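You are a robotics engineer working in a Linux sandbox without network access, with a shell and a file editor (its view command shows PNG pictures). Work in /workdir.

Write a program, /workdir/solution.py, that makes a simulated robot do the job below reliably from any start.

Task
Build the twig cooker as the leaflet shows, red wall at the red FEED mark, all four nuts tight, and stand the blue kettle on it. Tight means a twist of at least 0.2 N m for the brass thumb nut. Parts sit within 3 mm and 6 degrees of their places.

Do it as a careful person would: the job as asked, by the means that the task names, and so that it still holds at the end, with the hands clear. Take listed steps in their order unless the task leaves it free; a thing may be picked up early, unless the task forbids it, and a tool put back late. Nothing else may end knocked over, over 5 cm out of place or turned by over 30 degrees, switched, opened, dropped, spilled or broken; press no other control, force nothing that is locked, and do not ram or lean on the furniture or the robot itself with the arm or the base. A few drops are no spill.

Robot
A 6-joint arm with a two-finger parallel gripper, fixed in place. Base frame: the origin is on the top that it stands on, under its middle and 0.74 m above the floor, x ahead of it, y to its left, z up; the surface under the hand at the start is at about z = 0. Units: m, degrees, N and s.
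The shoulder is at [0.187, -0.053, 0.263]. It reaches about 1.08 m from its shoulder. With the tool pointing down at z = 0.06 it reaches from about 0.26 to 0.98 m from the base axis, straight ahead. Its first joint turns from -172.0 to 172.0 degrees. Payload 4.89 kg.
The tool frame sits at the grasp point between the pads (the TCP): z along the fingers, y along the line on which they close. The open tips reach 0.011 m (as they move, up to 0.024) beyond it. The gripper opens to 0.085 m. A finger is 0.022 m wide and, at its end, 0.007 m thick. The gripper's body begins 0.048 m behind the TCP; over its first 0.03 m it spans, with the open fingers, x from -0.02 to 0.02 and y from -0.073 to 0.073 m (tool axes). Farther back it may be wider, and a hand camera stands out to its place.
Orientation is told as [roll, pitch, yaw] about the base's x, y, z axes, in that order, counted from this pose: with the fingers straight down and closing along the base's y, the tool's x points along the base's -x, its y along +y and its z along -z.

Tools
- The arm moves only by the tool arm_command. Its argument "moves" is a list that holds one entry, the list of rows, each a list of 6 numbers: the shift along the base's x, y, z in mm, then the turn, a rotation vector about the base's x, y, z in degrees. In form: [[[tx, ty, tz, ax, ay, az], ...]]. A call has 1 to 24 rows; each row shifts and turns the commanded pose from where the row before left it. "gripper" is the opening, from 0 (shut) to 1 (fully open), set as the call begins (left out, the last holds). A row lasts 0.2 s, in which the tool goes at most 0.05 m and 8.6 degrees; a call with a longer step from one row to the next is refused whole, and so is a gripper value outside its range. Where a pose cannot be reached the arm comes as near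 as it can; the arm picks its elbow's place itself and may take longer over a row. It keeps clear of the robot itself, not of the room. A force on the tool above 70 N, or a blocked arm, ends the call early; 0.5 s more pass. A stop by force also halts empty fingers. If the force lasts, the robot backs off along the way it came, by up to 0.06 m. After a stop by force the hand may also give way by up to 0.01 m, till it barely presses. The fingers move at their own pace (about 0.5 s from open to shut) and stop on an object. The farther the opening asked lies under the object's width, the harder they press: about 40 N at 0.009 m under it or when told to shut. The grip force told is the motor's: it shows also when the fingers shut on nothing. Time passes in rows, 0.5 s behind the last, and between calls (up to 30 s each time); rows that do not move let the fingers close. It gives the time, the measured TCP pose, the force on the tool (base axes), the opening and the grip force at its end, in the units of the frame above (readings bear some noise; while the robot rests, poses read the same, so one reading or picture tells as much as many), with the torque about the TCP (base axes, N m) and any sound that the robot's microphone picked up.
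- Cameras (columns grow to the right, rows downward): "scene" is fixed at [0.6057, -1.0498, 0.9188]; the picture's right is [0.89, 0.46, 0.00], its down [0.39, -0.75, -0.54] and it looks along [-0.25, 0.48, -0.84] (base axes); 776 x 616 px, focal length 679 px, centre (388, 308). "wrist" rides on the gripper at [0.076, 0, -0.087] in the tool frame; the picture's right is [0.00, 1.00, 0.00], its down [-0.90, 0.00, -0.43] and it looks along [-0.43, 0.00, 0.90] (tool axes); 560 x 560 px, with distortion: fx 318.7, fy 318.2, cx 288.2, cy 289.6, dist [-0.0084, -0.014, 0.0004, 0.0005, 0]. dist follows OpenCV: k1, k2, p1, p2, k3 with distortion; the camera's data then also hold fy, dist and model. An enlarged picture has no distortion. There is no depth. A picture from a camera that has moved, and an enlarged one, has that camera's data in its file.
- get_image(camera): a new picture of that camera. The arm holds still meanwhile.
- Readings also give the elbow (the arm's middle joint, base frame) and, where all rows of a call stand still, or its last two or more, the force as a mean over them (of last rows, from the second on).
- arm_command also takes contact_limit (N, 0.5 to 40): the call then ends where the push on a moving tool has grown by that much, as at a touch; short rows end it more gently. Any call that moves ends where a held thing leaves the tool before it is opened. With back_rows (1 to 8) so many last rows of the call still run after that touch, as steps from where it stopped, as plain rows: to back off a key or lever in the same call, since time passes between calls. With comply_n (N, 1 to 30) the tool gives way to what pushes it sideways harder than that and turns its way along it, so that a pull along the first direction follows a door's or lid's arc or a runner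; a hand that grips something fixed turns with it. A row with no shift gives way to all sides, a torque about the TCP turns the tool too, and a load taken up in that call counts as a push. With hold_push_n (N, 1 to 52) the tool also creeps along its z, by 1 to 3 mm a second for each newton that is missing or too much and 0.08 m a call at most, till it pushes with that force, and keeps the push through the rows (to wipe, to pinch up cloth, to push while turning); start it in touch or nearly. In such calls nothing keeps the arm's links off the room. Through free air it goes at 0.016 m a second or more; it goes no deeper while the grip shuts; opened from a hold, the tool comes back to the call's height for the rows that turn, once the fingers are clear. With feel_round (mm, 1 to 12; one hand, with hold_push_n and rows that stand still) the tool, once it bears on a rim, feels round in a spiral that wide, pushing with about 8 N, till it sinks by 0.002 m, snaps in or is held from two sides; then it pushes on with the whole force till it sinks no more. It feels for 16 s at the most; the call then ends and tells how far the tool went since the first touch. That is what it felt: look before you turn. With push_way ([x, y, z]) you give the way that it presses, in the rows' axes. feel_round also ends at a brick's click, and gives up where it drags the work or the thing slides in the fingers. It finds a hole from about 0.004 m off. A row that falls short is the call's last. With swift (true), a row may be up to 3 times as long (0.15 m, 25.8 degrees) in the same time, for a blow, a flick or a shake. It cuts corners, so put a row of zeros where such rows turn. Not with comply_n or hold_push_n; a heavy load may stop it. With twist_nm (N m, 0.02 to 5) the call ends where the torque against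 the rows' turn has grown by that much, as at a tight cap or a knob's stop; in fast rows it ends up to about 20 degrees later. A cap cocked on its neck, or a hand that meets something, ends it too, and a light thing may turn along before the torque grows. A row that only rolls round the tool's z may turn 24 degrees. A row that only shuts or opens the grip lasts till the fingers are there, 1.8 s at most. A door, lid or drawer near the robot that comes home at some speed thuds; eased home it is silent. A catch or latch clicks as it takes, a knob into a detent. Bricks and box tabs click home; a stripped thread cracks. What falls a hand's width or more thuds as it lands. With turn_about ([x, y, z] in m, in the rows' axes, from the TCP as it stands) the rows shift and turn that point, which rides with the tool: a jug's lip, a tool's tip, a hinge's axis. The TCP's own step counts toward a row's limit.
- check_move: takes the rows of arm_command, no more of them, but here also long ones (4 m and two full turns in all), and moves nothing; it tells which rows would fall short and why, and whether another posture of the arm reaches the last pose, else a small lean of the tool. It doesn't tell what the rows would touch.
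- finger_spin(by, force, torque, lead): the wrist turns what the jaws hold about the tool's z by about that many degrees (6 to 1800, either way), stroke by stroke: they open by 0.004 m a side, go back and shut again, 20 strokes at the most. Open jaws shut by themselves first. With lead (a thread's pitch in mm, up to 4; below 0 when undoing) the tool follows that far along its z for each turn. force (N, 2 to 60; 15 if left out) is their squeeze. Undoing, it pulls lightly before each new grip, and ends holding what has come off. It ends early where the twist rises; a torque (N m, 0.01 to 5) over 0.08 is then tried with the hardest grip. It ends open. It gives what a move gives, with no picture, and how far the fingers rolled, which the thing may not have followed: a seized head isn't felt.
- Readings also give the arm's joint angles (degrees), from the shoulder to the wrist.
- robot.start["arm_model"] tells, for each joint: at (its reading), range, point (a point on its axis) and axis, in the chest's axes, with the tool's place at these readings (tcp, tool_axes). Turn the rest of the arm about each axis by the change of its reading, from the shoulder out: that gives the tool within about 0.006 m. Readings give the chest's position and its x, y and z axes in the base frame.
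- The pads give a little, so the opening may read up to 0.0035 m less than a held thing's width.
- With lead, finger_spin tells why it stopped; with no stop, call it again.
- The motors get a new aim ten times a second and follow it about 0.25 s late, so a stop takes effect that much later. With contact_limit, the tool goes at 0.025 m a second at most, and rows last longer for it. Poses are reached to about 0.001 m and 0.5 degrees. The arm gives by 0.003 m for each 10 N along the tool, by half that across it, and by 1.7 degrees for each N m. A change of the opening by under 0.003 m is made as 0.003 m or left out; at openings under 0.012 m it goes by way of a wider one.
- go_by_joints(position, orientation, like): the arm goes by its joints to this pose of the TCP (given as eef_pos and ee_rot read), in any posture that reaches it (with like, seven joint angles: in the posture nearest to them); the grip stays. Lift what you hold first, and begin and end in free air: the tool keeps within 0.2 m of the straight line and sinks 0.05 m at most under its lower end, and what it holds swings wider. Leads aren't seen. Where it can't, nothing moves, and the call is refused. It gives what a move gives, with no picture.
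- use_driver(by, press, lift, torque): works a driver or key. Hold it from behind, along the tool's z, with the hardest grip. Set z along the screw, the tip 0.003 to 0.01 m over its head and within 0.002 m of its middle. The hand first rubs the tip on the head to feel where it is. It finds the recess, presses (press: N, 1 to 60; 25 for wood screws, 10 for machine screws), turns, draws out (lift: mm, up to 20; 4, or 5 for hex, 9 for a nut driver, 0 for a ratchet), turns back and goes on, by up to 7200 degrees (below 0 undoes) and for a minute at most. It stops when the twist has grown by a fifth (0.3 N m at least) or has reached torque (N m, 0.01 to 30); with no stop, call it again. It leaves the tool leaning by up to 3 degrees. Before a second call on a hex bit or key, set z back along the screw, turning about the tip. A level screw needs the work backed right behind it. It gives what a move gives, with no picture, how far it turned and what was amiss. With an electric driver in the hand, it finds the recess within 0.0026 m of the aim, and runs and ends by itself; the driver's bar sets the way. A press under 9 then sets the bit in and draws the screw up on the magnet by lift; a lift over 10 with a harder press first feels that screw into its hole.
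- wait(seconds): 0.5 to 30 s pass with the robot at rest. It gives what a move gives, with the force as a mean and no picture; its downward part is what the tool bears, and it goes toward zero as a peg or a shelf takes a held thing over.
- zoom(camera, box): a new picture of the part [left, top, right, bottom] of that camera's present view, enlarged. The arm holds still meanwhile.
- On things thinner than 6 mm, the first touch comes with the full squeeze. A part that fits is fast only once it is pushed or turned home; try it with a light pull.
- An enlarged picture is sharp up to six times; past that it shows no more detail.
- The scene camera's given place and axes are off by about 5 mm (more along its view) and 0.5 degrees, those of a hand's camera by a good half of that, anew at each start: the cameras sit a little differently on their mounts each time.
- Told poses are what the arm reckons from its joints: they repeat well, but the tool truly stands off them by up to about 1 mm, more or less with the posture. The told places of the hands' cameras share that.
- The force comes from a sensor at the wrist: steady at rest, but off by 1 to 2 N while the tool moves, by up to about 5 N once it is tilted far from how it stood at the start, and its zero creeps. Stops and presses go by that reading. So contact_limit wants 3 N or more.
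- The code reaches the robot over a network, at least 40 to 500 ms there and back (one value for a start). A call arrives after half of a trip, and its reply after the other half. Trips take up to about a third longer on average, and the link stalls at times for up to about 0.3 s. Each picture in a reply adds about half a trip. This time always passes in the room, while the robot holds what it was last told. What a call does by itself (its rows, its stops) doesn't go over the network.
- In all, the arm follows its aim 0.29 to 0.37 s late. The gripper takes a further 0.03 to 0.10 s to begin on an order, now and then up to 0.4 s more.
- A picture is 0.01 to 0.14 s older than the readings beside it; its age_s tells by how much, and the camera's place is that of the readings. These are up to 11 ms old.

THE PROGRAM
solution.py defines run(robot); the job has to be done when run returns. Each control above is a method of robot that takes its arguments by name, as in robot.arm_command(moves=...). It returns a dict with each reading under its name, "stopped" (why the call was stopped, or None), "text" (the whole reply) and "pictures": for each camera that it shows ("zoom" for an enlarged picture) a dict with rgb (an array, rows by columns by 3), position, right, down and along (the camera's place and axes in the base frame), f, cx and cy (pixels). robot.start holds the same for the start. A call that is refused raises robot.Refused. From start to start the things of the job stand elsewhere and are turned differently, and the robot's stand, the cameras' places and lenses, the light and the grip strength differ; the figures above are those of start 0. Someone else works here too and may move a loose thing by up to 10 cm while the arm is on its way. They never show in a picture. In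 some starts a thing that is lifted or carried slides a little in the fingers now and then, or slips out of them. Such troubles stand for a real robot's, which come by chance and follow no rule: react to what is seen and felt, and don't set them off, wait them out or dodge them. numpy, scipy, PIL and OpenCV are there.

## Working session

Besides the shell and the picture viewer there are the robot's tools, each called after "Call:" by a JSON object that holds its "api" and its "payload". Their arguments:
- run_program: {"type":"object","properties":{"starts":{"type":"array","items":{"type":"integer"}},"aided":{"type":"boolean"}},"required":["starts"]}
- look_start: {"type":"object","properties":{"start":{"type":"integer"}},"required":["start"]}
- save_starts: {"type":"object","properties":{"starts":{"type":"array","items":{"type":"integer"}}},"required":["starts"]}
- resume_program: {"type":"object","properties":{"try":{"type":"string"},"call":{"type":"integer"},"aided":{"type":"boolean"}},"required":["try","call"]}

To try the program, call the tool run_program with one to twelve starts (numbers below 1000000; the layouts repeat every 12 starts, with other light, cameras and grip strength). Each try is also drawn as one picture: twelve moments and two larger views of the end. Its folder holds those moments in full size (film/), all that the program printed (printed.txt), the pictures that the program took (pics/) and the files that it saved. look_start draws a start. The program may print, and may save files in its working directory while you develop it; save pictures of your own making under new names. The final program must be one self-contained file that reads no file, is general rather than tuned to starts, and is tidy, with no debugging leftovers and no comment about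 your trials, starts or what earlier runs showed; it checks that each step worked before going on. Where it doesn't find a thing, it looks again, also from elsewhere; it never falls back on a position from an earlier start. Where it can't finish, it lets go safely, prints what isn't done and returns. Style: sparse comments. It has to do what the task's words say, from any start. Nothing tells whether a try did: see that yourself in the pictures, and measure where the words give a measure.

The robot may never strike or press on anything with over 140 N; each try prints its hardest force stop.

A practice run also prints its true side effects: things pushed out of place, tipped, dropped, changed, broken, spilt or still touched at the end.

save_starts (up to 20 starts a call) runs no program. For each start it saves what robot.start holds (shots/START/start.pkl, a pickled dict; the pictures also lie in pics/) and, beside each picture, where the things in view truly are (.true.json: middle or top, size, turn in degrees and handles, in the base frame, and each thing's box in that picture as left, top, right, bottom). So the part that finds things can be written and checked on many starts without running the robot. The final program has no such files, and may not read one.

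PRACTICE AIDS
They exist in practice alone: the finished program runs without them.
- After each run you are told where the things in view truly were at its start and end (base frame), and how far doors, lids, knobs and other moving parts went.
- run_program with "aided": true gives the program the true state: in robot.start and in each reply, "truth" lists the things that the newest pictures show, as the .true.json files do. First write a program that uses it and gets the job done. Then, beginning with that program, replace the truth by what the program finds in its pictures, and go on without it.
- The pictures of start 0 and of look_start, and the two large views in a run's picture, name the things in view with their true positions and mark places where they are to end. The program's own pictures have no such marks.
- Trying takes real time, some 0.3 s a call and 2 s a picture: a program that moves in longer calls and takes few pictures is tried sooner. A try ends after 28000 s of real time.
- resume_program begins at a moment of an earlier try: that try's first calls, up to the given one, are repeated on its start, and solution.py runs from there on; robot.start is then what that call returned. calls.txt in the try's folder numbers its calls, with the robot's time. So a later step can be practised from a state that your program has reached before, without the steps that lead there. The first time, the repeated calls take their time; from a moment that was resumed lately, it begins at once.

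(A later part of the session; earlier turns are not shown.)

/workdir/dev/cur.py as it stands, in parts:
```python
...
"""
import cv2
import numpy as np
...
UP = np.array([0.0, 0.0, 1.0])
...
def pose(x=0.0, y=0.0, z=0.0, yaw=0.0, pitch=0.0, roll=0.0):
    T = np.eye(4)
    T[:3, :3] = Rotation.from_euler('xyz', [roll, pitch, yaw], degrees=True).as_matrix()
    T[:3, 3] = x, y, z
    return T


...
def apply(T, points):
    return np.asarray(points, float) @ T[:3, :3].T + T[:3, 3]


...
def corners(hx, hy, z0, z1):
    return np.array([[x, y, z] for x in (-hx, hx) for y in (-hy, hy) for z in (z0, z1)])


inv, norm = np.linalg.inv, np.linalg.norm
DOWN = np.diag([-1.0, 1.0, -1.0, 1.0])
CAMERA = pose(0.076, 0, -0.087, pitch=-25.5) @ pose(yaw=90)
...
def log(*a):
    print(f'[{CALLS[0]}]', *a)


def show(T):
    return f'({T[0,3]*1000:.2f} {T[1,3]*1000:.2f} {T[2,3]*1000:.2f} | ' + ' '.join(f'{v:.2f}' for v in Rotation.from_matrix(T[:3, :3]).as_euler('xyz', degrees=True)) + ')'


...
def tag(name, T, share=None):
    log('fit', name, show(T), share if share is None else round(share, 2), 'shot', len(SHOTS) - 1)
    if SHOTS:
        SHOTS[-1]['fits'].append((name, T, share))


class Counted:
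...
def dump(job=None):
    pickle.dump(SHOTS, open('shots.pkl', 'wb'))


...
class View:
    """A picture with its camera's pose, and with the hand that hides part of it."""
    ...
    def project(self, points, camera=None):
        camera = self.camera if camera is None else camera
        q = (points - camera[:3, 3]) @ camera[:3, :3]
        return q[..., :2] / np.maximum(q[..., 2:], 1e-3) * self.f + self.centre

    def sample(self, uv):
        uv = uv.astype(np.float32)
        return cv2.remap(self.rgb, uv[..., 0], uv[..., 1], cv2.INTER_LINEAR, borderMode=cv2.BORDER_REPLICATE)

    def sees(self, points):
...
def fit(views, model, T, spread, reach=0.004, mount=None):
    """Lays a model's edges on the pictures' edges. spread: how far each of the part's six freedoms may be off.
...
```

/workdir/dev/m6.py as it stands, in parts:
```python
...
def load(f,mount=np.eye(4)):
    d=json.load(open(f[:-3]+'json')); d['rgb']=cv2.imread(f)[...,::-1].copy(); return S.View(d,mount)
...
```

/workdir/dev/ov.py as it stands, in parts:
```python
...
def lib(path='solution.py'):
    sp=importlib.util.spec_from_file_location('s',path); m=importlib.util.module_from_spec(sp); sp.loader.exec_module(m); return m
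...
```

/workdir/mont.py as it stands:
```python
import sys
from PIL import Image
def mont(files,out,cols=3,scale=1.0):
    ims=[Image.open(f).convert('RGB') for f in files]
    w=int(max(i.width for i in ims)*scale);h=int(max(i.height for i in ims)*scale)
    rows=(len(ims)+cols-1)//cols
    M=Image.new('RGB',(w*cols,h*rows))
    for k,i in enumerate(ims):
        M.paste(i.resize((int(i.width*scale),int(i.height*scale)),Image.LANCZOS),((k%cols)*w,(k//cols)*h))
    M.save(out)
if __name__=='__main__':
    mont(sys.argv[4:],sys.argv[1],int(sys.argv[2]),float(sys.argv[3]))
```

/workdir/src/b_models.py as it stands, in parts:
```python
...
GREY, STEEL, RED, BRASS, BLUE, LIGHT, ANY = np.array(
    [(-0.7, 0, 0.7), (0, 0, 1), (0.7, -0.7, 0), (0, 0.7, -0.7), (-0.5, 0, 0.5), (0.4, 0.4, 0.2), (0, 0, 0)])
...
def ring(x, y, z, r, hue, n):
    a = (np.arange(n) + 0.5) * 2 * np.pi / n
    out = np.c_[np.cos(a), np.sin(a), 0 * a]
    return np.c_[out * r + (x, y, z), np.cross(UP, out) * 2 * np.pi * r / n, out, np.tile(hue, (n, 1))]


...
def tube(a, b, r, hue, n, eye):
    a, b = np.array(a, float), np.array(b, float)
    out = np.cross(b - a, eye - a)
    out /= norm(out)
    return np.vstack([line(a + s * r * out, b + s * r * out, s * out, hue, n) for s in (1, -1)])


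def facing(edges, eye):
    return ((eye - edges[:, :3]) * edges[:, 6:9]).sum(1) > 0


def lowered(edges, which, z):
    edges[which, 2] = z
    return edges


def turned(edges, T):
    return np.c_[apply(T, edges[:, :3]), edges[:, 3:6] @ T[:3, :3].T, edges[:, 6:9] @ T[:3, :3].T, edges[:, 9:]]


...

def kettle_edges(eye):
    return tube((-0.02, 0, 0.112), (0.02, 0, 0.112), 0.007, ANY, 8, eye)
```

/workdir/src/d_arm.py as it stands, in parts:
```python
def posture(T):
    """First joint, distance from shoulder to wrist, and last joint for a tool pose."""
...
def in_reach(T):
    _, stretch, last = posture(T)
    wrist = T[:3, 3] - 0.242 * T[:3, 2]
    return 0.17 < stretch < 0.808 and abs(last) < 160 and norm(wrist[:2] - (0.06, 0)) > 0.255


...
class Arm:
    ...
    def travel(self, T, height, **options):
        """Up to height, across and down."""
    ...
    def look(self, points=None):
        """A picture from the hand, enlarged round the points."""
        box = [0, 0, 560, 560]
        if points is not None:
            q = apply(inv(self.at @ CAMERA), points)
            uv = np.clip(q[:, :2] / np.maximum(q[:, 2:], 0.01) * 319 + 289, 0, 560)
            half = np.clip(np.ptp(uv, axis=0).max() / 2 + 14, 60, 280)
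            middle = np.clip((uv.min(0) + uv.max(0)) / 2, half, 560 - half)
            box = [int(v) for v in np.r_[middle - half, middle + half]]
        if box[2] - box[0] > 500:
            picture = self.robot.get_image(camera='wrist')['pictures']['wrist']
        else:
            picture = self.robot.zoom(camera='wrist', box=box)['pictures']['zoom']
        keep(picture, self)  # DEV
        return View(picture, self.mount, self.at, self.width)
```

View /workdir/v/a.png

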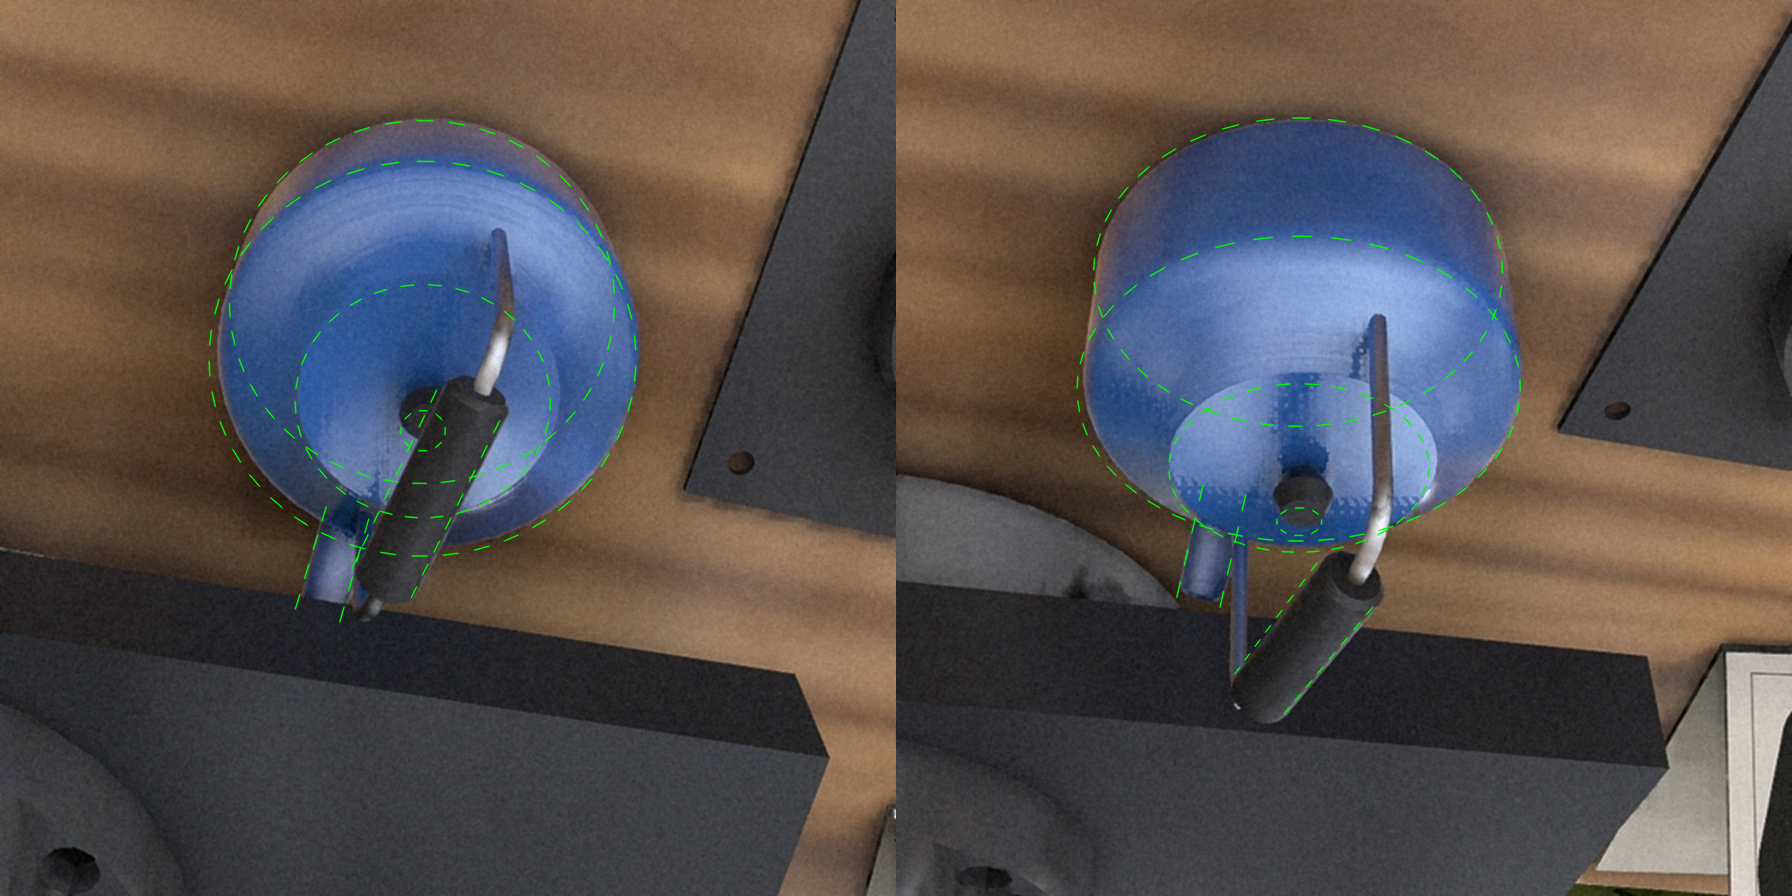

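```bash
cd /workdir; python mont.py v/a.png 4 0.6 $(for i in 0 1 2 3 4 5 6 7 8 9 10 11; do echo shots/$i/pics/000_scene.png; done); python - <<'E'
import json,numpy as np
for s in range(12):
    D={}
    for c in('scene','wrist'):
        d=json.load(open(f'/workdir/shots/{s}/pics/000_{c}.true.json'))
        for t in (d if isinstance(d,list) else d.get('things',d)): D[(t['name'],tuple(t['centre']))]=t
    h=[t for t in D.values() if t['name']=='cooker hearth'][0]
    a=np.radians(h['yaw']); R=np.array([[np.cos(a),-np.sin(a)],[np.sin(a),np.cos(a)]]); c=np.array(h['centre'][:2])+R@[0,.011]
    print(s,c.round(3),h['yaw'],' '.join(f"{t['name'].split()[-1]}{(R.T@(np.array(t['centre'][:2])-c)*100).round().astype(int).tolist()}/{round((t['yaw']-h['yaw']+180)%360-180)}".replace(' ','') for t in D.values() if t is not h and t['name'] not in('vented wall',)))
E
```

```text
0 [ 0.267 -0.516] 85.0 post[-43,-12]/-23 post[-38,-14]/-23 post[-40,-6]/-23 post[-36,-8]/-23 wall[-20,-14]/1 pan[24,-16]/-1 grate[41,-15]/10 plate[24,5]/2 bar[-20,-24]/1 bar[-20,-20]/1 kettle[40,10]/82 nut[-7,-24]/-2
1 [ 0.298 -0.525] 75.0 post[-39,-17]/6 post[-34,-16]/6 post[-40,-10]/6 post[-35,-9]/6 wall[-21,-14]/17 pan[24,-7]/-2 grate[42,-2]/10 plate[22,10]/17 bar[-18,-24]/17 bar[-19,-19]/17 kettle[41,16]/86 nut[-2,-21]/12
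2 [ 0.504 -0.299] 8.0 post[-44,-13]/1 post[-39,-13]/1 post[-45,-6]/1 post[-40,-6]/1 wall[-28,-6]/-5 pan[16,-17]/-6 grate[31,-20]/4 plate[22,3]/-9 bar[-28,-16]/-5 bar[-28,-12]/-5 kettle[38,-3]/64 nut[-16,-10]/-2
3 [0.546 0.106] 46.0 post[-39,-7]/3 post[-34,-7]/3 post[-39,0]/3 post[-34,0]/3 wall[-21,-3]/-9 pan[23,-16]/3 grate[39,-7]/-26 plate[22,6]/2 bar[-23,-13]/-9 bar[-22,-8]/-9 kettle[40,14]/89 nut[-10,-18]/-11
4 [ 0.305 -0.538] 83.0 post[-36,-5]/17 post[-31,-4]/17 post[-38,1]/17 post[-33,3]/17 wall[-18,-4]/2 pan[22,-8]/8 grate[39,-11]/-1 plate[20,10]/5 bar[-18,-14]/2 bar[-18,-9]/2 kettle[41,8]/107 nut[-11,-19]/43
5 [0.54  0.156] 40.0 post[-40,-15]/-6 post[-35,-15]/-6 post[-39,-8]/-6 post[-34,-8]/-6 wall[-21,-9]/4 pan[19,-16]/9 grate[41,-13]/15 plate[22,2]/-1 bar[-21,-20]/4 bar[-21,-15]/4 kettle[39,13]/88 nut[-1,-16]/-16
6 [ 0.313 -0.521] 97.0 post[-42,-1]/-25 post[-38,-3]/-25 post[-39,6]/-25 post[-35,4]/-25 wall[-23,-6]/0 pan[19,-17]/-12 grate[38,-15]/-14 plate[22,5]/10 bar[-23,-16]/0 bar[-23,-11]/0 kettle[39,3]/82 nut[-10,-15]/-9
7 [ 0.312 -0.535] 97.0 post[-38,-7]/4 post[-32,-6]/4 post[-38,0]/4 post[-33,1]/4 wall[-19,-4]/1 pan[21,-16]/-13 grate[36,-19]/-19 plate[22,5]/-18 bar[-19,-14]/1 bar[-19,-9]/1 kettle[41,-4]/84 nut[-10,-17]/-12
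8 [ 0.285 -0.518] 77.0 post[-39,-19]/-8 post[-34,-19]/-8 post[-38,-12]/-8 post[-33,-12]/-8 wall[-20,-14]/22 pan[22,-10]/-2 grate[42,-4]/26 plate[20,10]/-2 bar[-16,-24]/22 bar[-18,-19]/22 kettle[40,17]/117 nut[-6,-23]/10
9 [ 0.278 -0.534] 104.0 post[-35,9]/-5 post[-30,8]/-5 post[-35,16]/-5 post[-30,15]/-5 wall[-21,-2]/-21 pan[18,-17]/-14 grate[36,-25]/-25 plate[24,-1]/-31 bar[-25,-11]/-21 bar[-23,-6]/-21 kettle[45,-6]/49 nut[-14,-16]/-17
10 [ 0.282 -0.541] 85.0 post[-37,-7]/12 post[-32,-6]/12 post[-38,0]/12 post[-34,1]/12 wall[-18,-10]/18 pan[24,-12]/17 grate[42,-14]/-9 plate[25,6]/10 bar[-15,-19]/18 bar[-17,-14]/18 kettle[44,12]/117 nut[-5,-18]/-3
11 [ 0.295 -0.517] 115.0 post[-38,9]/2 post[-33,10]/2 post[-38,16]/2 post[-33,17]/2 wall[-22,5]/-21 pan[12,-22]/-25 grate[24,-29]/-34 plate[23,-6]/-19 bar[-25,-5]/-21 bar[-24,0]/-21 kettle[42,-10]/45 nut[-18,-14]/-18
```

View /workdir/v/a.png

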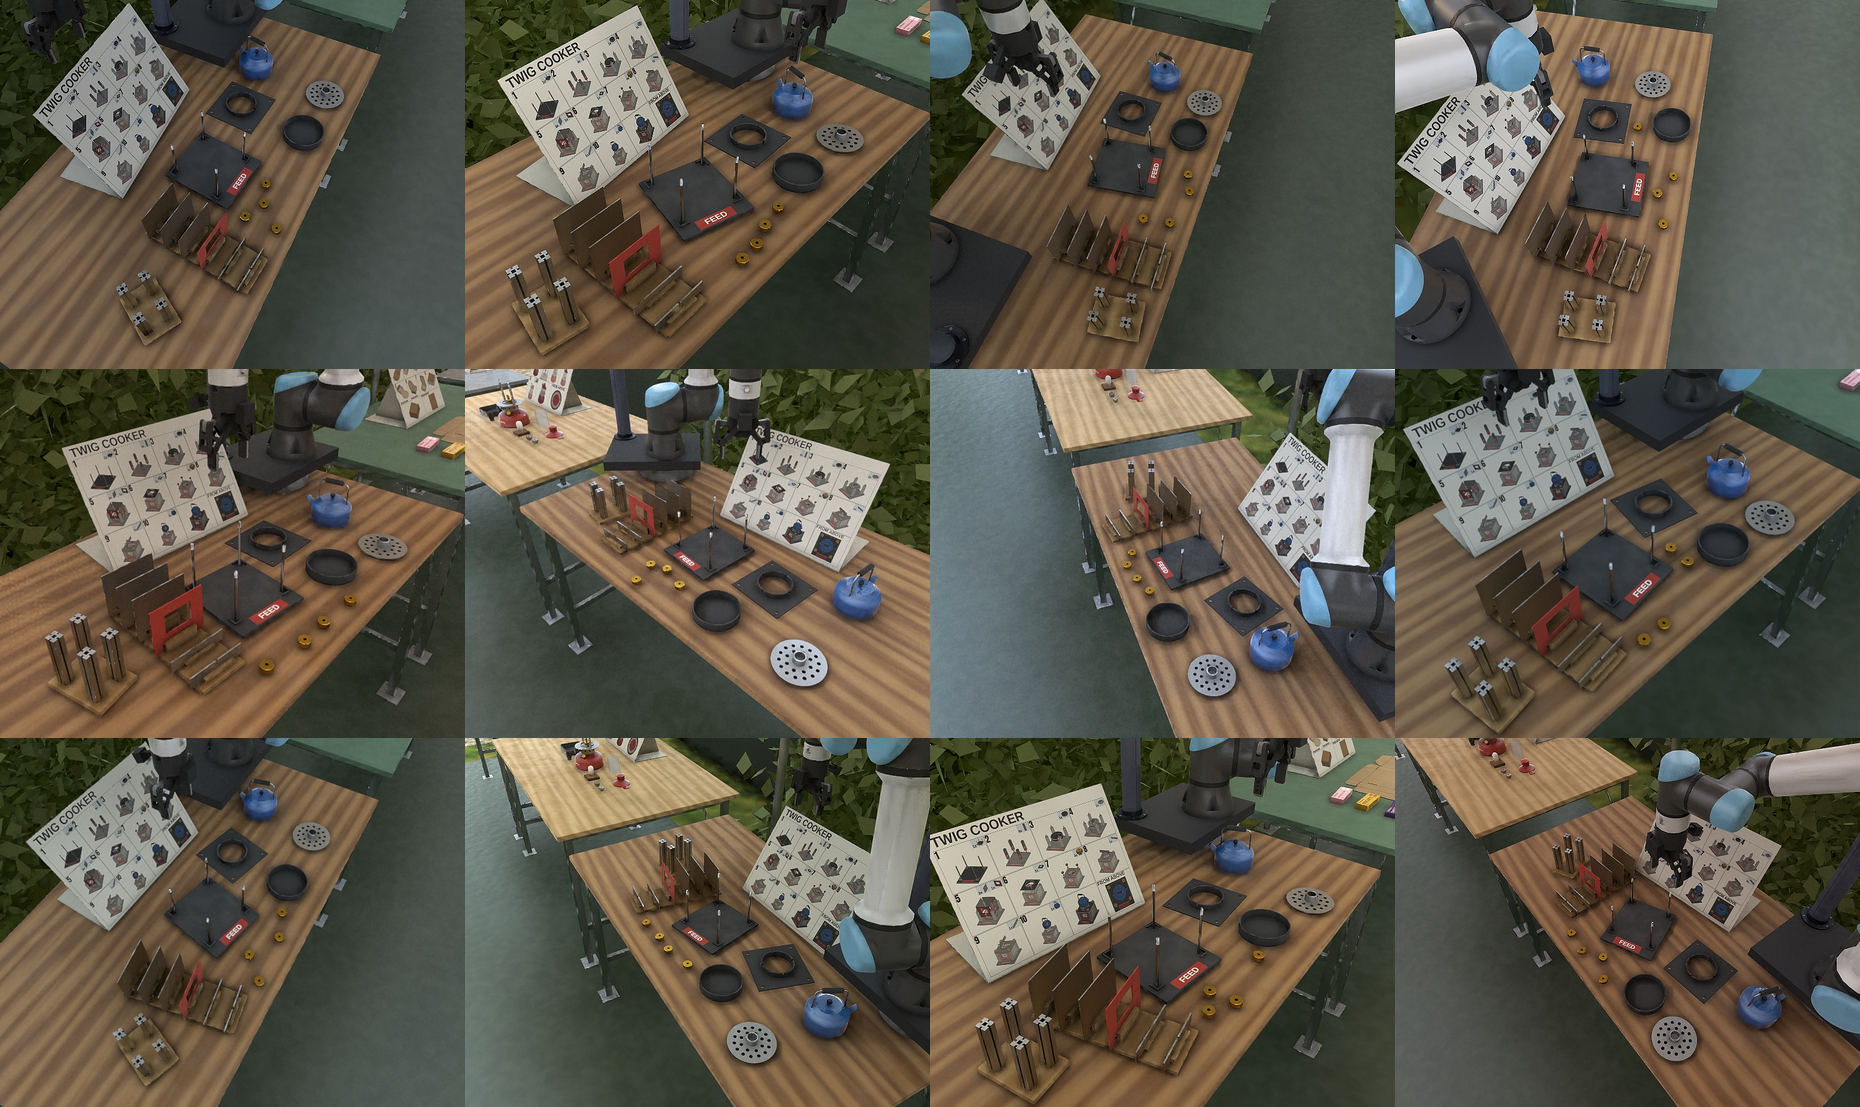

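```bash
cd /workdir; cat > src/c_search.py <<'E'
def search(views, model, area, radius, period, count):
    """The upright poses within radius of area where the model's outline, seen from above, best meets the pictures' edges."""
    edges = model(np.array([0, 0.01, 10.0]))
    size = norm(edges[:, :2], axis=1).max()
    cell = np.clip(size / 36, 0.0015, 0.004)
    pad, n = int(size / cell) + 2, 2 * int(radius / cell) + 1
    steps = (np.arange(n + 2 * pad) - n // 2 - pad) * cell

    @cache
    def slopes(z, hue):
        grid = np.dstack(np.broadcast_arrays(steps + area[0], steps[:, None] + area[1], z + area[2])).astype(np.float32)
        layers, eyes = [], np.zeros(grid.shape[:2], np.float32)
        for view in views:
            seen = cv2.resize(view.sees(grid[::6, ::6]).astype(np.float32), eyes.shape) > 0.99
            if seen.any():
                box = np.s_[np.ix_(seen.any(1), seen.any(0))]
                box = tuple(slice(i.min(), i.max() + 1) for i in box)
                top = cv2.GaussianBlur(view.sample(view.project(grid[box])) @ np.float32(hue), (0, 0), 0.7)
                gx, gy = (cv2.Sobel(top, -1, *d, scale=-0.125) for d in ((1, 0), (0, 1)))
                strength = np.hypot(gx, gy) + 1e-6
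                layers.append((box, gx / strength, gy / strength, np.clip(strength / 5 - 0.2, 0, 1) * seen[box]))
                eyes += seen
        return layers, 255 / np.maximum(eyes, 1)

    @cache
    def response(z, hue, way):
        layers, scale = slopes(z, hue)
        total, c, s = np.zeros_like(scale), float(np.cos(way * np.pi / 8)), float(np.sin(way * np.pi / 8))
        for box, gx, gy, strength in layers:
            total[box] += cv2.dilate(np.clip((gx * c + gy * s) * 5 - 3.8, 0, 1) * strength, np.ones((2, 2)))
        return (total * scale).astype(np.uint16)

    best, yaws = np.zeros((n, n), np.uint16), np.zeros((n, n), np.float32)
    for yaw in np.arange(0, period, min(10, np.degrees(1.5 * cell / size))):
        score = np.zeros((n, n), np.uint16)
        for edge in turned(edges, pose(yaw=yaw)):
            j, i = np.rint(edge[:2] / cell + 0.5).astype(int) + pad
            way = round(np.arctan2(edge[7], edge[6]) * 8 / np.pi) % 16
            score += response(round(edge[2], 3), tuple(edge[9:]), way)[i:i + n, j:j + n]
        yaws[score > best] = yaw
        best = np.maximum(best, score)
    found = []
    for _ in range(count):
        i, j = np.unravel_index(best.argmax(), best.shape)
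        found.append((pose(area[0] + steps[j + pad], area[1] + steps[i + pad], area[2], yaws[i, j]), best[i, j] / 255 / len(edges)))
        cv2.circle(best, (int(j), int(i)), int(min(size, 0.02) / cell) + 2, 0, -1)
    return found


E
sed -i 's/^import cv2$/from functools import cache\n\nimport cv2/' src/a_geo.py
python - <<'E'
import re
p='/workdir/src/c_vision.py'; s=open(p).read()
s=s.replace("""        q = (points - camera[:3, 3]) @ camera[:3, :3]""","""        q = (points - camera[:3, 3]) @ camera[:3, :3]""")
open(p,'w').write(s)
p='/workdir/src/b_models.py'; s=open(p).read()
s=s[:s.index('def kettle_edges')]+'''def kettle_edges(eye):
    body = ring(0, 0, 0.042, 0.0522, BLUE, 40)
    return np.vstack([lowered(body, facing(body, eye), 0.003), tube((-0.021, 0, 0.112), (0.021, 0, 0.112), 0.007, -STEEL, 8, eye),
                      tube((0.057, 0, 0.041), (0.067, 0, 0.055), 0.0055, BLUE, 4, eye)])


'''
open(p,'w').write(s)
E
cat > mk.sh <<'E'
#!/bin/bash
# mk.sh [main file]
cd /workdir
cat src/a_geo.py src/dev.py src/b_models.py src/c_vision.py src/c_search.py src/d_arm.py $(ls src/e_*.py 2>/dev/null) > dev/cur.py
[ -n "$1" ] && cat dev/cur.py "$@" > solution.py
exit 0
E
chmod +x mk.sh; ./mk.sh
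cat > dev/t2.py <<'E'
import sys,json,time; sys.path.insert(0,'dev')
from ov import *
S=lib('dev/cur.py')
for s in range(12):
    st=pickle.load(open(f'shots/{s}/start.pkl','rb'))
    h=[t for t in json.load(open(f'shots/{s}/pics/000_scene.true.json')) if t['name']=='cooker hearth'][0]
    H=S.pose(*h['centre'][:2],0,h['yaw'])@S.pose(0,.011)
    v=S.View(st['pictures']['scene'])
    t=time.time()
    F=S.search([v],S.base_edges,(0,0,0),1.0,360,3)
    out=[]
    for T,sc in F:
        T2,sh=S.fit([v],S.base_edges,T,(.01,.01,.0001,.01,.01,3),.008)
        out.append(f'{sc:.2f} {sh:.2f} {S.show(S.inv(H)@T2)}')
    print(s,f'{time.time()-t:.1f}s',*out)
E
python dev/t2.py
```

```text
Traceback (most recent call last):
  File "/workdir/dev/t2.py", line 6, in <module>
    h=[t for t in json.load(open(f'shots/{s}/pics/000_scene.true.json')) if t['name']=='cooker hearth'][0]
                                                                            ~^^^^^^^^
TypeError: string indices must be integers, not 'str'
```

```bash
cd /workdir; head -c 400 shots/0/pics/000_scene.true.json; sed -i "s/true.json')) if/true.json'))['things'] if/" dev/t2.py; python dev/t2.py
```

```text
{"time_s": 0.0, "things": [{"name": "cooker hearth", "centre": [0.278, -0.517, 0.065], "size": [0.176, 0.198, 0.129], "yaw": 85.0, "tilt": 0, "foot_top_z": [0.0, 0.129], "box": [276, 185, 436, 350]}, {"name": "grooved post", "centre": [0.353, -0.955, 0.062], "size": [0.02, 0.02, 0.1], "yaw": 62.0, "tilt": 0, "foot_top_z": [0.012, 0.112], "box": [219, 519, 256, 562]}, {"name": "grooved post", "cent0 0.8s 0.96 1.00 (8.59 10.72 0.02 | 0.00 -0.00 0.38) 0.60 0.59 (10.19 -175.49 0.00 | -0.00 0.00 -179.33) 0.51 0.41 (-164.11 -23.03 0.01 | 0.00 0.00 0.64)
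1 0.8s 0.98 1.00 (-13.93 5.48 -0.01 | -0.00 0.00 0.07) 0.62 1.00 (-13.99 5.48 -0.01 | -0.00 0.00 0.12) 0.59 1.00 (-13.89 5.48 -0.01 | -0.00 0.00 0.04)
2 0.8s 0.97 1.00 (9.44 10.34 0.02 | 0.00 -0.00 -0.17) 0.57 1.00 (9.32 10.34 0.02 | 0.00 -0.00 -0.06) 0.55 0.56 (9.26 -175.89 0.00 | -0.00 0.00 -179.85)
3 0.8s 0.96 0.98 (-1.50 1.24 -0.02 | -0.00 0.00 0.72) 0.56 0.56 (1.07 -184.70 -0.00 | 0.00 -0.00 -179.15) 0.56 0.98 (-1.39 1.23 -0.02 | -0.00 0.00 0.64)
4 0.8s 0.93 0.96 (-7.60 -8.31 -0.00 | -0.00 0.00 0.12) 0.59 0.95 (-7.70 -8.30 -0.00 | -0.00 0.00 0.20) 0.58 0.57 (-7.59 -194.24 0.01 | -0.00 0.00 179.83)
5 0.8s 0.98 1.00 (0.85 -3.84 -0.00 | 0.00 -0.00 0.58) 0.61 0.61 (2.26 -189.82 -0.00 | -0.00 0.00 -179.66) 0.58 1.00 (0.77 -3.84 -0.00 | 0.00 -0.00 0.65)
6 0.7s 0.98 1.00 (1.65 -0.22 -0.00 | -0.00 -0.00 -0.31) 0.61 1.00 (1.73 -0.22 -0.00 | -0.00 -0.00 -0.39) 0.58 0.60 (0.30 -186.24 0.00 | -0.00 0.00 179.53)
7 0.8s 0.97 0.98 (-15.97 -6.51 -0.02 | -0.00 0.00 0.09) 0.57 0.98 (-15.90 -6.51 -0.02 | -0.00 0.00 0.03) 0.57 0.56 (-16.02 -192.51 -0.00 | -0.00 -0.00 179.87)
8 0.8s 0.97 1.00 (-3.70 3.25 0.01 | 0.00 0.00 0.09) 0.59 1.00 (-3.64 3.25 0.01 | 0.00 0.00 0.03) 0.56 0.56 (-3.61 -182.86 0.00 | -0.00 0.00 179.96)
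9 0.8s 0.94 1.00 (-4.06 -11.28 -0.00 | -0.00 0.00 -0.35) 0.62 1.00 (-3.96 -11.28 -0.00 | -0.00 0.00 -0.45) 0.57 0.57 (-4.82 -197.22 0.00 | -0.00 -0.00 179.92)
10 0.9s 0.94 0.97 (-10.78 -9.21 -0.00 | 0.00 0.00 -0.56) 0.57 0.97 (-10.98 -9.21 0.00 | 0.00 0.00 -0.45) 0.56 0.56 (-12.61 -195.37 -0.00 | -0.00 -0.00 179.33)
11 0.8s 0.99 1.00 (4.35 -9.93 -0.01 | -0.00 -0.00 -0.13) 0.56 0.56 (3.93 -195.88 -0.00 | -0.00 0.00 179.86) 0.54 1.00 (4.24 -9.93 -0.01 | -0.00 -0.00 -0.04)
```

```bash
cd /workdir; cat >> src/d_arm.py <<'E'
    def sight(self, point, distance, last=None, tip=0):
        """The handiest tool pose from which the camera sees the point from that far, the last joint near last."""
        last = posture(self.at)[2] if last is None else last
        bearing, options = np.degrees(np.arctan2(point[1], point[0] - 0.06)), []
        for lean in (0, 15, -15, 30, -30, 45):
            for turn in range(-150, 151, 15):
                T = pose(*point, bearing, -lean) @ pose(yaw=-15 - turn, pitch=-tip) @ DOWN
                T = T @ pose(pitch=-14) @ pose(z=-distance) @ pose(pitch=14) @ pose(*-CAMERA[:3, 3])
                if in_reach(T):
                    options.append((abs(lean) / 15 + abs(posture(T)[2] - last) / 50, T))
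        return min(options, key=lambda option: option[0])[1] if options else None


E
python - <<'E'
p='/workdir/src/d_arm.py'; s=open(p).read()
s=s.replace("self.width)\n\n\n    def sight","self.width)\n\n    def sight")
open(p,'w').write(s)
E
cat > dev/e5.py <<'E'
def run(robot):
    robot = Counted(robot)
    try: main(robot)
    finally: dump()

def main(robot):
    arm = Arm(robot)
    v = View(robot.start['pictures']['scene'])
    H = search([v], base_edges, (0, 0, 0), 1.0, 360, 1)[0][0]
    views = []
    first = 1 if posture(arm.at)[2] > 0 else -1
    for last, distance, tip in ((0, .42, 0), (100, .3, 0), (100, .27, 20), (0, .25, 0), (-100, .27, 20), (-100, .33, -15)):
        T = arm.sight(H[:3, 3] + UP * .04, distance, last * first, tip)
        log(posture(T), show(T))
        arm.travel(T, .38 if not views else 0)
        views.append(arm.look(apply(H, np.r_[corners(.11, .13, 0, .01), corners(.08, .08, .13, .13)])))
        if len(views) == 1:
            H = search(views, base_edges, H[:3, 3], .1, 360, 1)[0][0]
    H, share, arm.mount = fit(views, hearth_edges, H, (.01, .01, .001, .05, .05, 3), .008, np.eye(4))
    log(show(H), share, show(arm.mount))
    for v in views:
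        T, s = fit([v], hearth_edges, H, (.01, .01, .001, .01, .01, 3)); log(show(T), s)
    for x in (0.38, 0.15, -0.15, -0.38):
        T = arm.sight(apply(H, (x, -.07, 0)), .47)
        log(posture(T), show(T))
        arm.travel(T, .3)
        arm.look()
    tag('hearth', H)
    log(arm.reply['time_s'])
E
./mk.sh dev/e5.py
```

```text
(no output)
```

Call:
{"api": "run_program", "payload": {"starts": [0,1,2,3,4,5,6,7,8,9,10,11]}}

```text
start 0: the program ran to its end; ended at 39 s after 23 calls; force stops 0; side effects: none; picture: runs/008_start0/film.png
truly, at the start (base frame, m): cooker hearth middle [0.278, -0.517, 0.065], turned 85.0 degrees; grooved post middle [0.353, -0.955, 0.062], turned 62.0 degrees; grooved post middle [0.377, -0.911, 0.062], turned 62.0 degrees; grooved post middle [0.292, -0.922, 0.062], turned 62.0 degrees; grooved post middle [0.315, -0.878, 0.062], turned 62.0 degrees; feed wall middle [0.393, -0.727, 0.06], turned 86.0 degrees; vented wall middle [0.343, -0.723, 0.06], turned 86.0 degrees; vented wall middle [0.293, -0.719, 0.06], turned 86.0 degrees; vented wall middle [0.243, -0.715, 0.06], turned 86.0 degrees; ash pan middle [0.446, -0.292, 0.012], turned 84.0 degrees; fire grate middle [0.448, -0.118, 0.014], turned 95.0 degrees; top plate middle [0.239, -0.276, 0.01], turned 87.0 degrees; pot bar middle [0.493, -0.735, 0.022], turned 86.0 degrees; pot bar middle [0.444, -0.731, 0.022], turned 86.0 degrees; blue billy kettle middle [0.198, -0.107, 0.06], turned 167.0 degrees; brass thumb nut middle [0.503, -0.608, 0.009], turned 83.0 degrees
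truly, at the end (base frame, m): cooker hearth middle [0.278, -0.517, 0.065], turned 85.0 degrees; grooved post middle [0.353, -0.955, 0.062], turned 62.0 degrees; grooved post middle [0.377, -0.911, 0.062], turned 62.0 degrees; grooved post middle [0.292, -0.922, 0.062], turned 62.0 degrees; grooved post middle [0.315, -0.878, 0.062], turned 62.0 degrees; feed wall middle [0.393, -0.727, 0.06], turned 86.0 degrees; vented wall middle [0.343, -0.723, 0.06], turned 86.0 degrees; vented wall middle [0.293, -0.719, 0.06], turned 86.0 degrees; vented wall middle [0.243, -0.715, 0.06], turned 86.0 degrees; ash pan middle [0.446, -0.292, 0.012], turned 84.0 degrees; fire grate middle [0.448, -0.118, 0.014], turned 95.0 degrees; top plate middle [0.239, -0.276, 0.01], turned 87.0 degrees; pot bar middle [0.493, -0.735, 0.022], turned 86.0 degrees; pot bar middle [0.444, -0.731, 0.022], turned 86.0 degrees; blue billy kettle middle [0.198, -0.107, 0.06], turned 167.0 degrees; brass thumb nut middle [0.503, -0.608, 0.009], turned 83.0 degrees
.5164  0.2434] F [-0.6  0.2 -0.9] w 0.0852 stop None
[6] (np.float64(-96.31306744428876), np.float64(0.45850373463301153), np.float64(-104.00843197554406)) (218.07 -522.68 208.08 | -180.00 20.00 -173.12)
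[7] send 7 {} [ 0.2177 -0.5225  0.2081] F [-0.1  1.1  0.2] w 0.0852 stop None
[8] (np.float64(-82.07384354776633), np.float64(0.4881915972573416), np.float64(1.045160211953792)) (269.38 -532.12 195.57 | 180.00 0.00 96.88)
[9] send 17 {} [ 0.2686 -0.5317  0.1956] F [-0.4  0.2 -0.4] w 0.0852 stop None
[10] (np.float64(-68.69526598568866), np.float64(0.5227580550653035), np.float64(105.3072161037366)) (316.97 -510.75 208.08 | 180.00 20.00 6.88)
[11] send 17 {} [ 0.3168 -0.5111  0.2081] F [-0.2 -0.4 -1. ] w 0.0852 stop None
[12] (np.float64(-95.15740788127015), np.float64(0.45548793884968714), np.float64(93.06587374390392)) (211.43 -508.71 266.24 | 180.00 -15.00 -8.12)
[13] send 9 {} [ 0.2116 -0.5088  0.2667] F [0.1 0.6 0.2] w 0.0852 stop None
[14] (267.46 -517.18 1.05 | -0.04 0.05 85.16) 0.9496644295302014 (1.79 0.01 6.21 | -0.13 0.07 -0.06)
[14] (267.46 -517.23 1.00 | -0.04 0.05 85.17) 0.9735099337748344
[14] (267.52 -517.04 1.05 | -0.04 0.05 85.17) 0.9932432432432432
[14] (267.34 -517.25 1.04 | -0.04 0.05 85.15) 0.9342105263157895
[14] (267.56 -517.19 1.01 | -0.04 0.05 85.12) 0.9712230215827338
[14] (267.42 -516.88 0.98 | -0.04 0.05 85.12) 0.868421052631579
[14] (267.48 -517.30 1.04 | -0.04 0.05 85.15) 0.9473684210526315
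[14] (np.float64(-41.42330638449377), np.float64(0.41592050302851874), np.float64(88.6107342769082)) (393.51 -115.56 369.81 | 180.00 0.00 49.97)
[15] send 1 {} [ 0.2109 -0.5083  0.2998] F [-0.8 -0.1 -0.2] w 0.0852 stop None
[16] send 15 {} [ 0.3929 -0.1151  0.3696] F [-0.4  0.1 -0.4] w 0.0852 stop None
[17] (np.float64(-63.951945618620364), np.float64(0.5050647153335658), np.float64(93.24247578459283)) (384.62 -359.00 370.01 | 180.00 0.00 22.81)
[18] send 9 {} [ 0.3853 -0.3593  0.3709] F [-0.4  0.1 -0.1] w 0.0852 stop None
[19] (np.float64(-76.20794701912952), np.float64(0.7125011449263828), np.float64(97.31835556447592)) (362.03 -668.29 370.26 | 180.00 0.00 6.47)
[20] send 11 {} [ 0.3622 -0.6685  0.37  ] F [ 0.1  0.7 -0.3] w 0.0852 stop None
[21] (np.float64(-81.94430706757414), np.float64(0.7440368107843196), np.float64(98.08653305672574)) (317.73 -809.10 360.40 | 165.49 -3.84 0.70)
[22] send 7 {} [ 0.3176 -0.8083  0.3602] F [ 0.4  0.4 -0.2] w 0.0852 stop None
[23] fit hearth (267.46 -517.18 1.05 | -0.04 0.05 85.16) None shot 9
[23] 38.5

start 1: the program ran to its end; ended at 42 s after 23 calls; force stops 0; side effects: none; picture: runs/008_start1/film.png
truly, at the start (base frame, m): cooker hearth middle [0.309, -0.528, 0.065], turned 75.0 degrees; grooved post middle [0.358, -0.946, 0.062], turned 81.0 degrees; grooved post middle [0.366, -0.897, 0.062], turned 81.0 degrees; grooved post middle [0.289, -0.936, 0.062], turned 81.0 degrees; grooved post middle [0.297, -0.886, 0.062], turned 81.0 degrees; feed wall middle [0.385, -0.761, 0.06], turned 92.0 degrees; vented wall middle [0.335, -0.763, 0.06], turned 92.0 degrees; vented wall middle [0.285, -0.764, 0.06], turned 92.0 degrees; vented wall middle [0.235, -0.766, 0.06], turned 92.0 degrees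; ash pan middle [0.429, -0.313, 0.012], turned 73.0 degrees; fire grate middle [0.429, -0.127, 0.014], turned 85.0 degrees; top plate middle [0.261, -0.284, 0.01], turned 92.0 degrees; pot bar middle [0.486, -0.758, 0.022], turned 92.0 degrees; pot bar middle [0.436, -0.76, 0.022], turned 92.0 degrees; blue billy kettle middle [0.25, -0.092, 0.06], turned 161.0 degrees; brass thumb nut middle [0.496, -0.598, 0.009], turned 87.0 degrees
truly, at the end (base frame, m): cooker hearth middle [0.309, -0.528, 0.065], turned 75.0 degrees; grooved post middle [0.358, -0.946, 0.062], turned 81.0 degrees; grooved post middle [0.366, -0.897, 0.062], turned 81.0 degrees; grooved post middle [0.289, -0.936, 0.062], turned 81.0 degrees; grooved post middle [0.297, -0.886, 0.062], turned 81.0 degrees; feed wall middle [0.385, -0.761, 0.06], turned 92.0 degrees; vented wall middle [0.335, -0.763, 0.06], turned 92.0 degrees; vented wall middle [0.285, -0.764, 0.06], turned 92.0 degrees; vented wall middle [0.235, -0.766, 0.06], turned 92.0 degrees; ash pan middle [0.429, -0.313, 0.012], turned 73.0 degrees; fire grate middle [0.429, -0.127, 0.014], turned 85.0 degrees; top plate middle [0.261, -0.284, 0.01], turned 92.0 degrees; pot bar middle [0.486, -0.758, 0.022], turned 92.0 degrees; pot bar middle [0.436, -0.76, 0.022], turned 92.0 degrees; blue billy kettle middle [0.25, -0.092, 0.06], turned 161.0 degrees; brass thumb nut middle [0.496, -0.598, 0.009], turned 87.0 degrees
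 0.244 ] F [0.2 0.6 0.2] w 0.0851 stop None
[6] (np.float64(-92.14623002296423), np.float64(0.4779160121432812), np.float64(-102.88137566444942)) (255.11 -532.68 208.08 | -180.00 20.00 -170.02)
[7] send 7 {} [ 0.2551 -0.5332  0.208 ] F [0.9 0.2 0. ] w 0.0851 stop None
[8] (np.float64(-78.46282174807807), np.float64(0.5086963625826715), np.float64(1.5551750145038072)) (306.86 -539.33 195.57 | 180.00 0.00 99.98)
[9] send 17 {} [ 0.3065 -0.54    0.1949] F [-0.1  0.1 -0.5] w 0.0851 stop None
[10] (np.float64(-65.57417039577696), np.float64(0.5428365296215848), np.float64(105.32841941814345)) (353.22 -515.41 208.08 | 180.00 20.00 9.98)
[11] send 17 {} [ 0.3527 -0.5154  0.2075] F [-0.5  0.4 -0.5] w 0.0851 stop None
[12] (np.float64(-90.9685783541792), np.float64(0.4738715331898472), np.float64(94.19176587513373)) (247.73 -519.09 266.24 | 180.00 -15.00 -5.02)
[13] send 9 {} [ 0.2484 -0.5194  0.2661] F [ 0.2 -0.9 -0.7] w 0.0851 stop None
[14] (299.86 -526.20 -0.10 | -0.10 -0.10 74.51) 0.9387527839643652 (1.27 -0.49 0.86 | -0.14 -0.38 0.12)
[14] (299.94 -526.30 -0.28 | -0.10 -0.10 74.50) 0.9387755102040817
[14] (299.93 -526.12 -0.13 | -0.11 -0.10 74.49) 0.9727891156462585
[14] (299.71 -526.27 0.21 | -0.10 -0.10 74.48) 0.9675324675324676
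[14] (299.89 -526.08 -0.29 | -0.10 -0.10 74.46) 0.9731543624161074
[14] (299.75 -526.00 -0.56 | -0.11 -0.10 74.50) 0.8666666666666667
[14] (299.75 -526.47 0.15 | -0.11 -0.10 74.53) 0.9473684210526315
[14] (np.float64(-36.08037551745101), np.float64(0.4851525278314477), np.float64(92.5305387511078)) (492.33 -149.23 369.72 | 180.00 0.00 51.39)
[15] send 1 {} [ 0.2482 -0.5192  0.3006] F [-0.2 -0.2 -0.1] w 0.0851 stop None
[16] send 15 {} [ 0.4918 -0.1493  0.3686] F [-0.4 -0.5 -0.1] w 0.0851 stop None
[17] (np.float64(-59.53172850675542), np.float64(0.5488648458844634), np.float64(94.51967674865664)) (441.28 -383.84 369.32 | 180.00 0.00 25.95)
[18] send 9 {} [ 0.4411 -0.3848  0.3693] F [ 0.2  0.8 -0.1] w 0.0851 stop None
[19] (np.float64(-76.3192811942341), np.float64(0.7266565700142329), np.float64(97.49194942638655)) (364.75 -685.38 368.81 | 180.00 0.00 6.19)
[20] send 11 {} [ 0.3654 -0.6857  0.3695] F [0.3 0.  0.1] w 0.0851 stop None
[21] (np.float64(-84.4278091816213), np.float64(0.7428253087431831), np.float64(98.08289816059857)) (282.39 -819.09 358.37 | 165.49 -3.84 -1.78)
[22] send 7 {} [ 0.2828 -0.8186  0.3582] F [-0.7  0.2 -1. ] w 0.0851 stop None
[23] fit hearth (299.86 -526.20 -0.10 | -0.10 -0.10 74.51) None shot 9
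[23] 41.2

start 2: the program ran to its end; ended at 44 s after 23 calls; force stops 0; side effects: none; picture: runs/008_start2/film.png
truly, at the start (base frame, m): cooker hearth middle [0.506, -0.31, 0.065], turned 8.0 degrees; grooved post middle [0.083, -0.49, 0.062], turned 9.0 degrees; grooved post middle [0.132, -0.481, 0.062], turned 9.0 degrees; grooved post middle [0.072, -0.42, 0.062], turned 9.0 degrees; grooved post middle [0.121, -0.412, 0.062], turned 9.0 degrees; feed wall middle [0.241, -0.401, 0.06], turned 3.0 degrees; vented wall middle [0.238, -0.351, 0.06], turned 3.0 degrees; vented wall middle [0.235, -0.302, 0.06], turned 3.0 degrees; vented wall middle [0.232, -0.252, 0.06], turned 3.0 degrees; ash pan middle [0.684, -0.443, 0.012], turned 2.0 degrees; fire grate middle [0.835, -0.45, 0.014], turned 12.0 degrees; top plate middle [0.713, -0.236, 0.01], turned -1.0 degrees; pot bar middle [0.246, -0.502, 0.022], turned 3.0 degrees; pot bar middle [0.243, -0.452, 0.022], turned 3.0 degrees; blue billy kettle middle [0.89, -0.28, 0.06], turned 72.0 degrees; brass thumb nut middle [0.359, -0.416, 0.009], turned 6.0 degrees
truly, at the end (base frame, m): cooker hearth middle [0.506, -0.31, 0.065], turned 8.0 degrees; grooved post middle [0.083, -0.49, 0.062], turned 9.0 degrees; grooved post middle [0.132, -0.481, 0.062], turned 9.0 degrees; grooved post middle [0.072, -0.42, 0.062], turned 9.0 degrees; grooved post middle [0.121, -0.412, 0.062], turned 9.0 degrees; feed wall middle [0.241, -0.401, 0.06], turned 3.0 degrees; vented wall middle [0.238, -0.351, 0.06], turned 3.0 degrees; vented wall middle [0.235, -0.302, 0.06], turned 3.0 degrees; vented wall middle [0.232, -0.252, 0.06], turned 3.0 degrees; ash pan middle [0.684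, -0.443, 0.012], turned 2.0 degrees; fire grate middle [0.835, -0.45, 0.014], turned 12.0 degrees; top plate middle [0.713, -0.236, 0.01], turned -1.0 degrees; pot bar middle [0.246, -0.502, 0.022], turned 3.0 degrees; pot bar middle [0.243, -0.452, 0.022], turned 3.0 degrees; blue billy kettle middle [0.89, -0.28, 0.06], turned 72.0 degrees; brass thumb nut middle [0.359, -0.416, 0.009], turned 6.0 degrees
123.88)
[5] send 16 {} [ 0.5039 -0.2944  0.2439] F [0.2 0.4 0.8] w 0.0853 stop None
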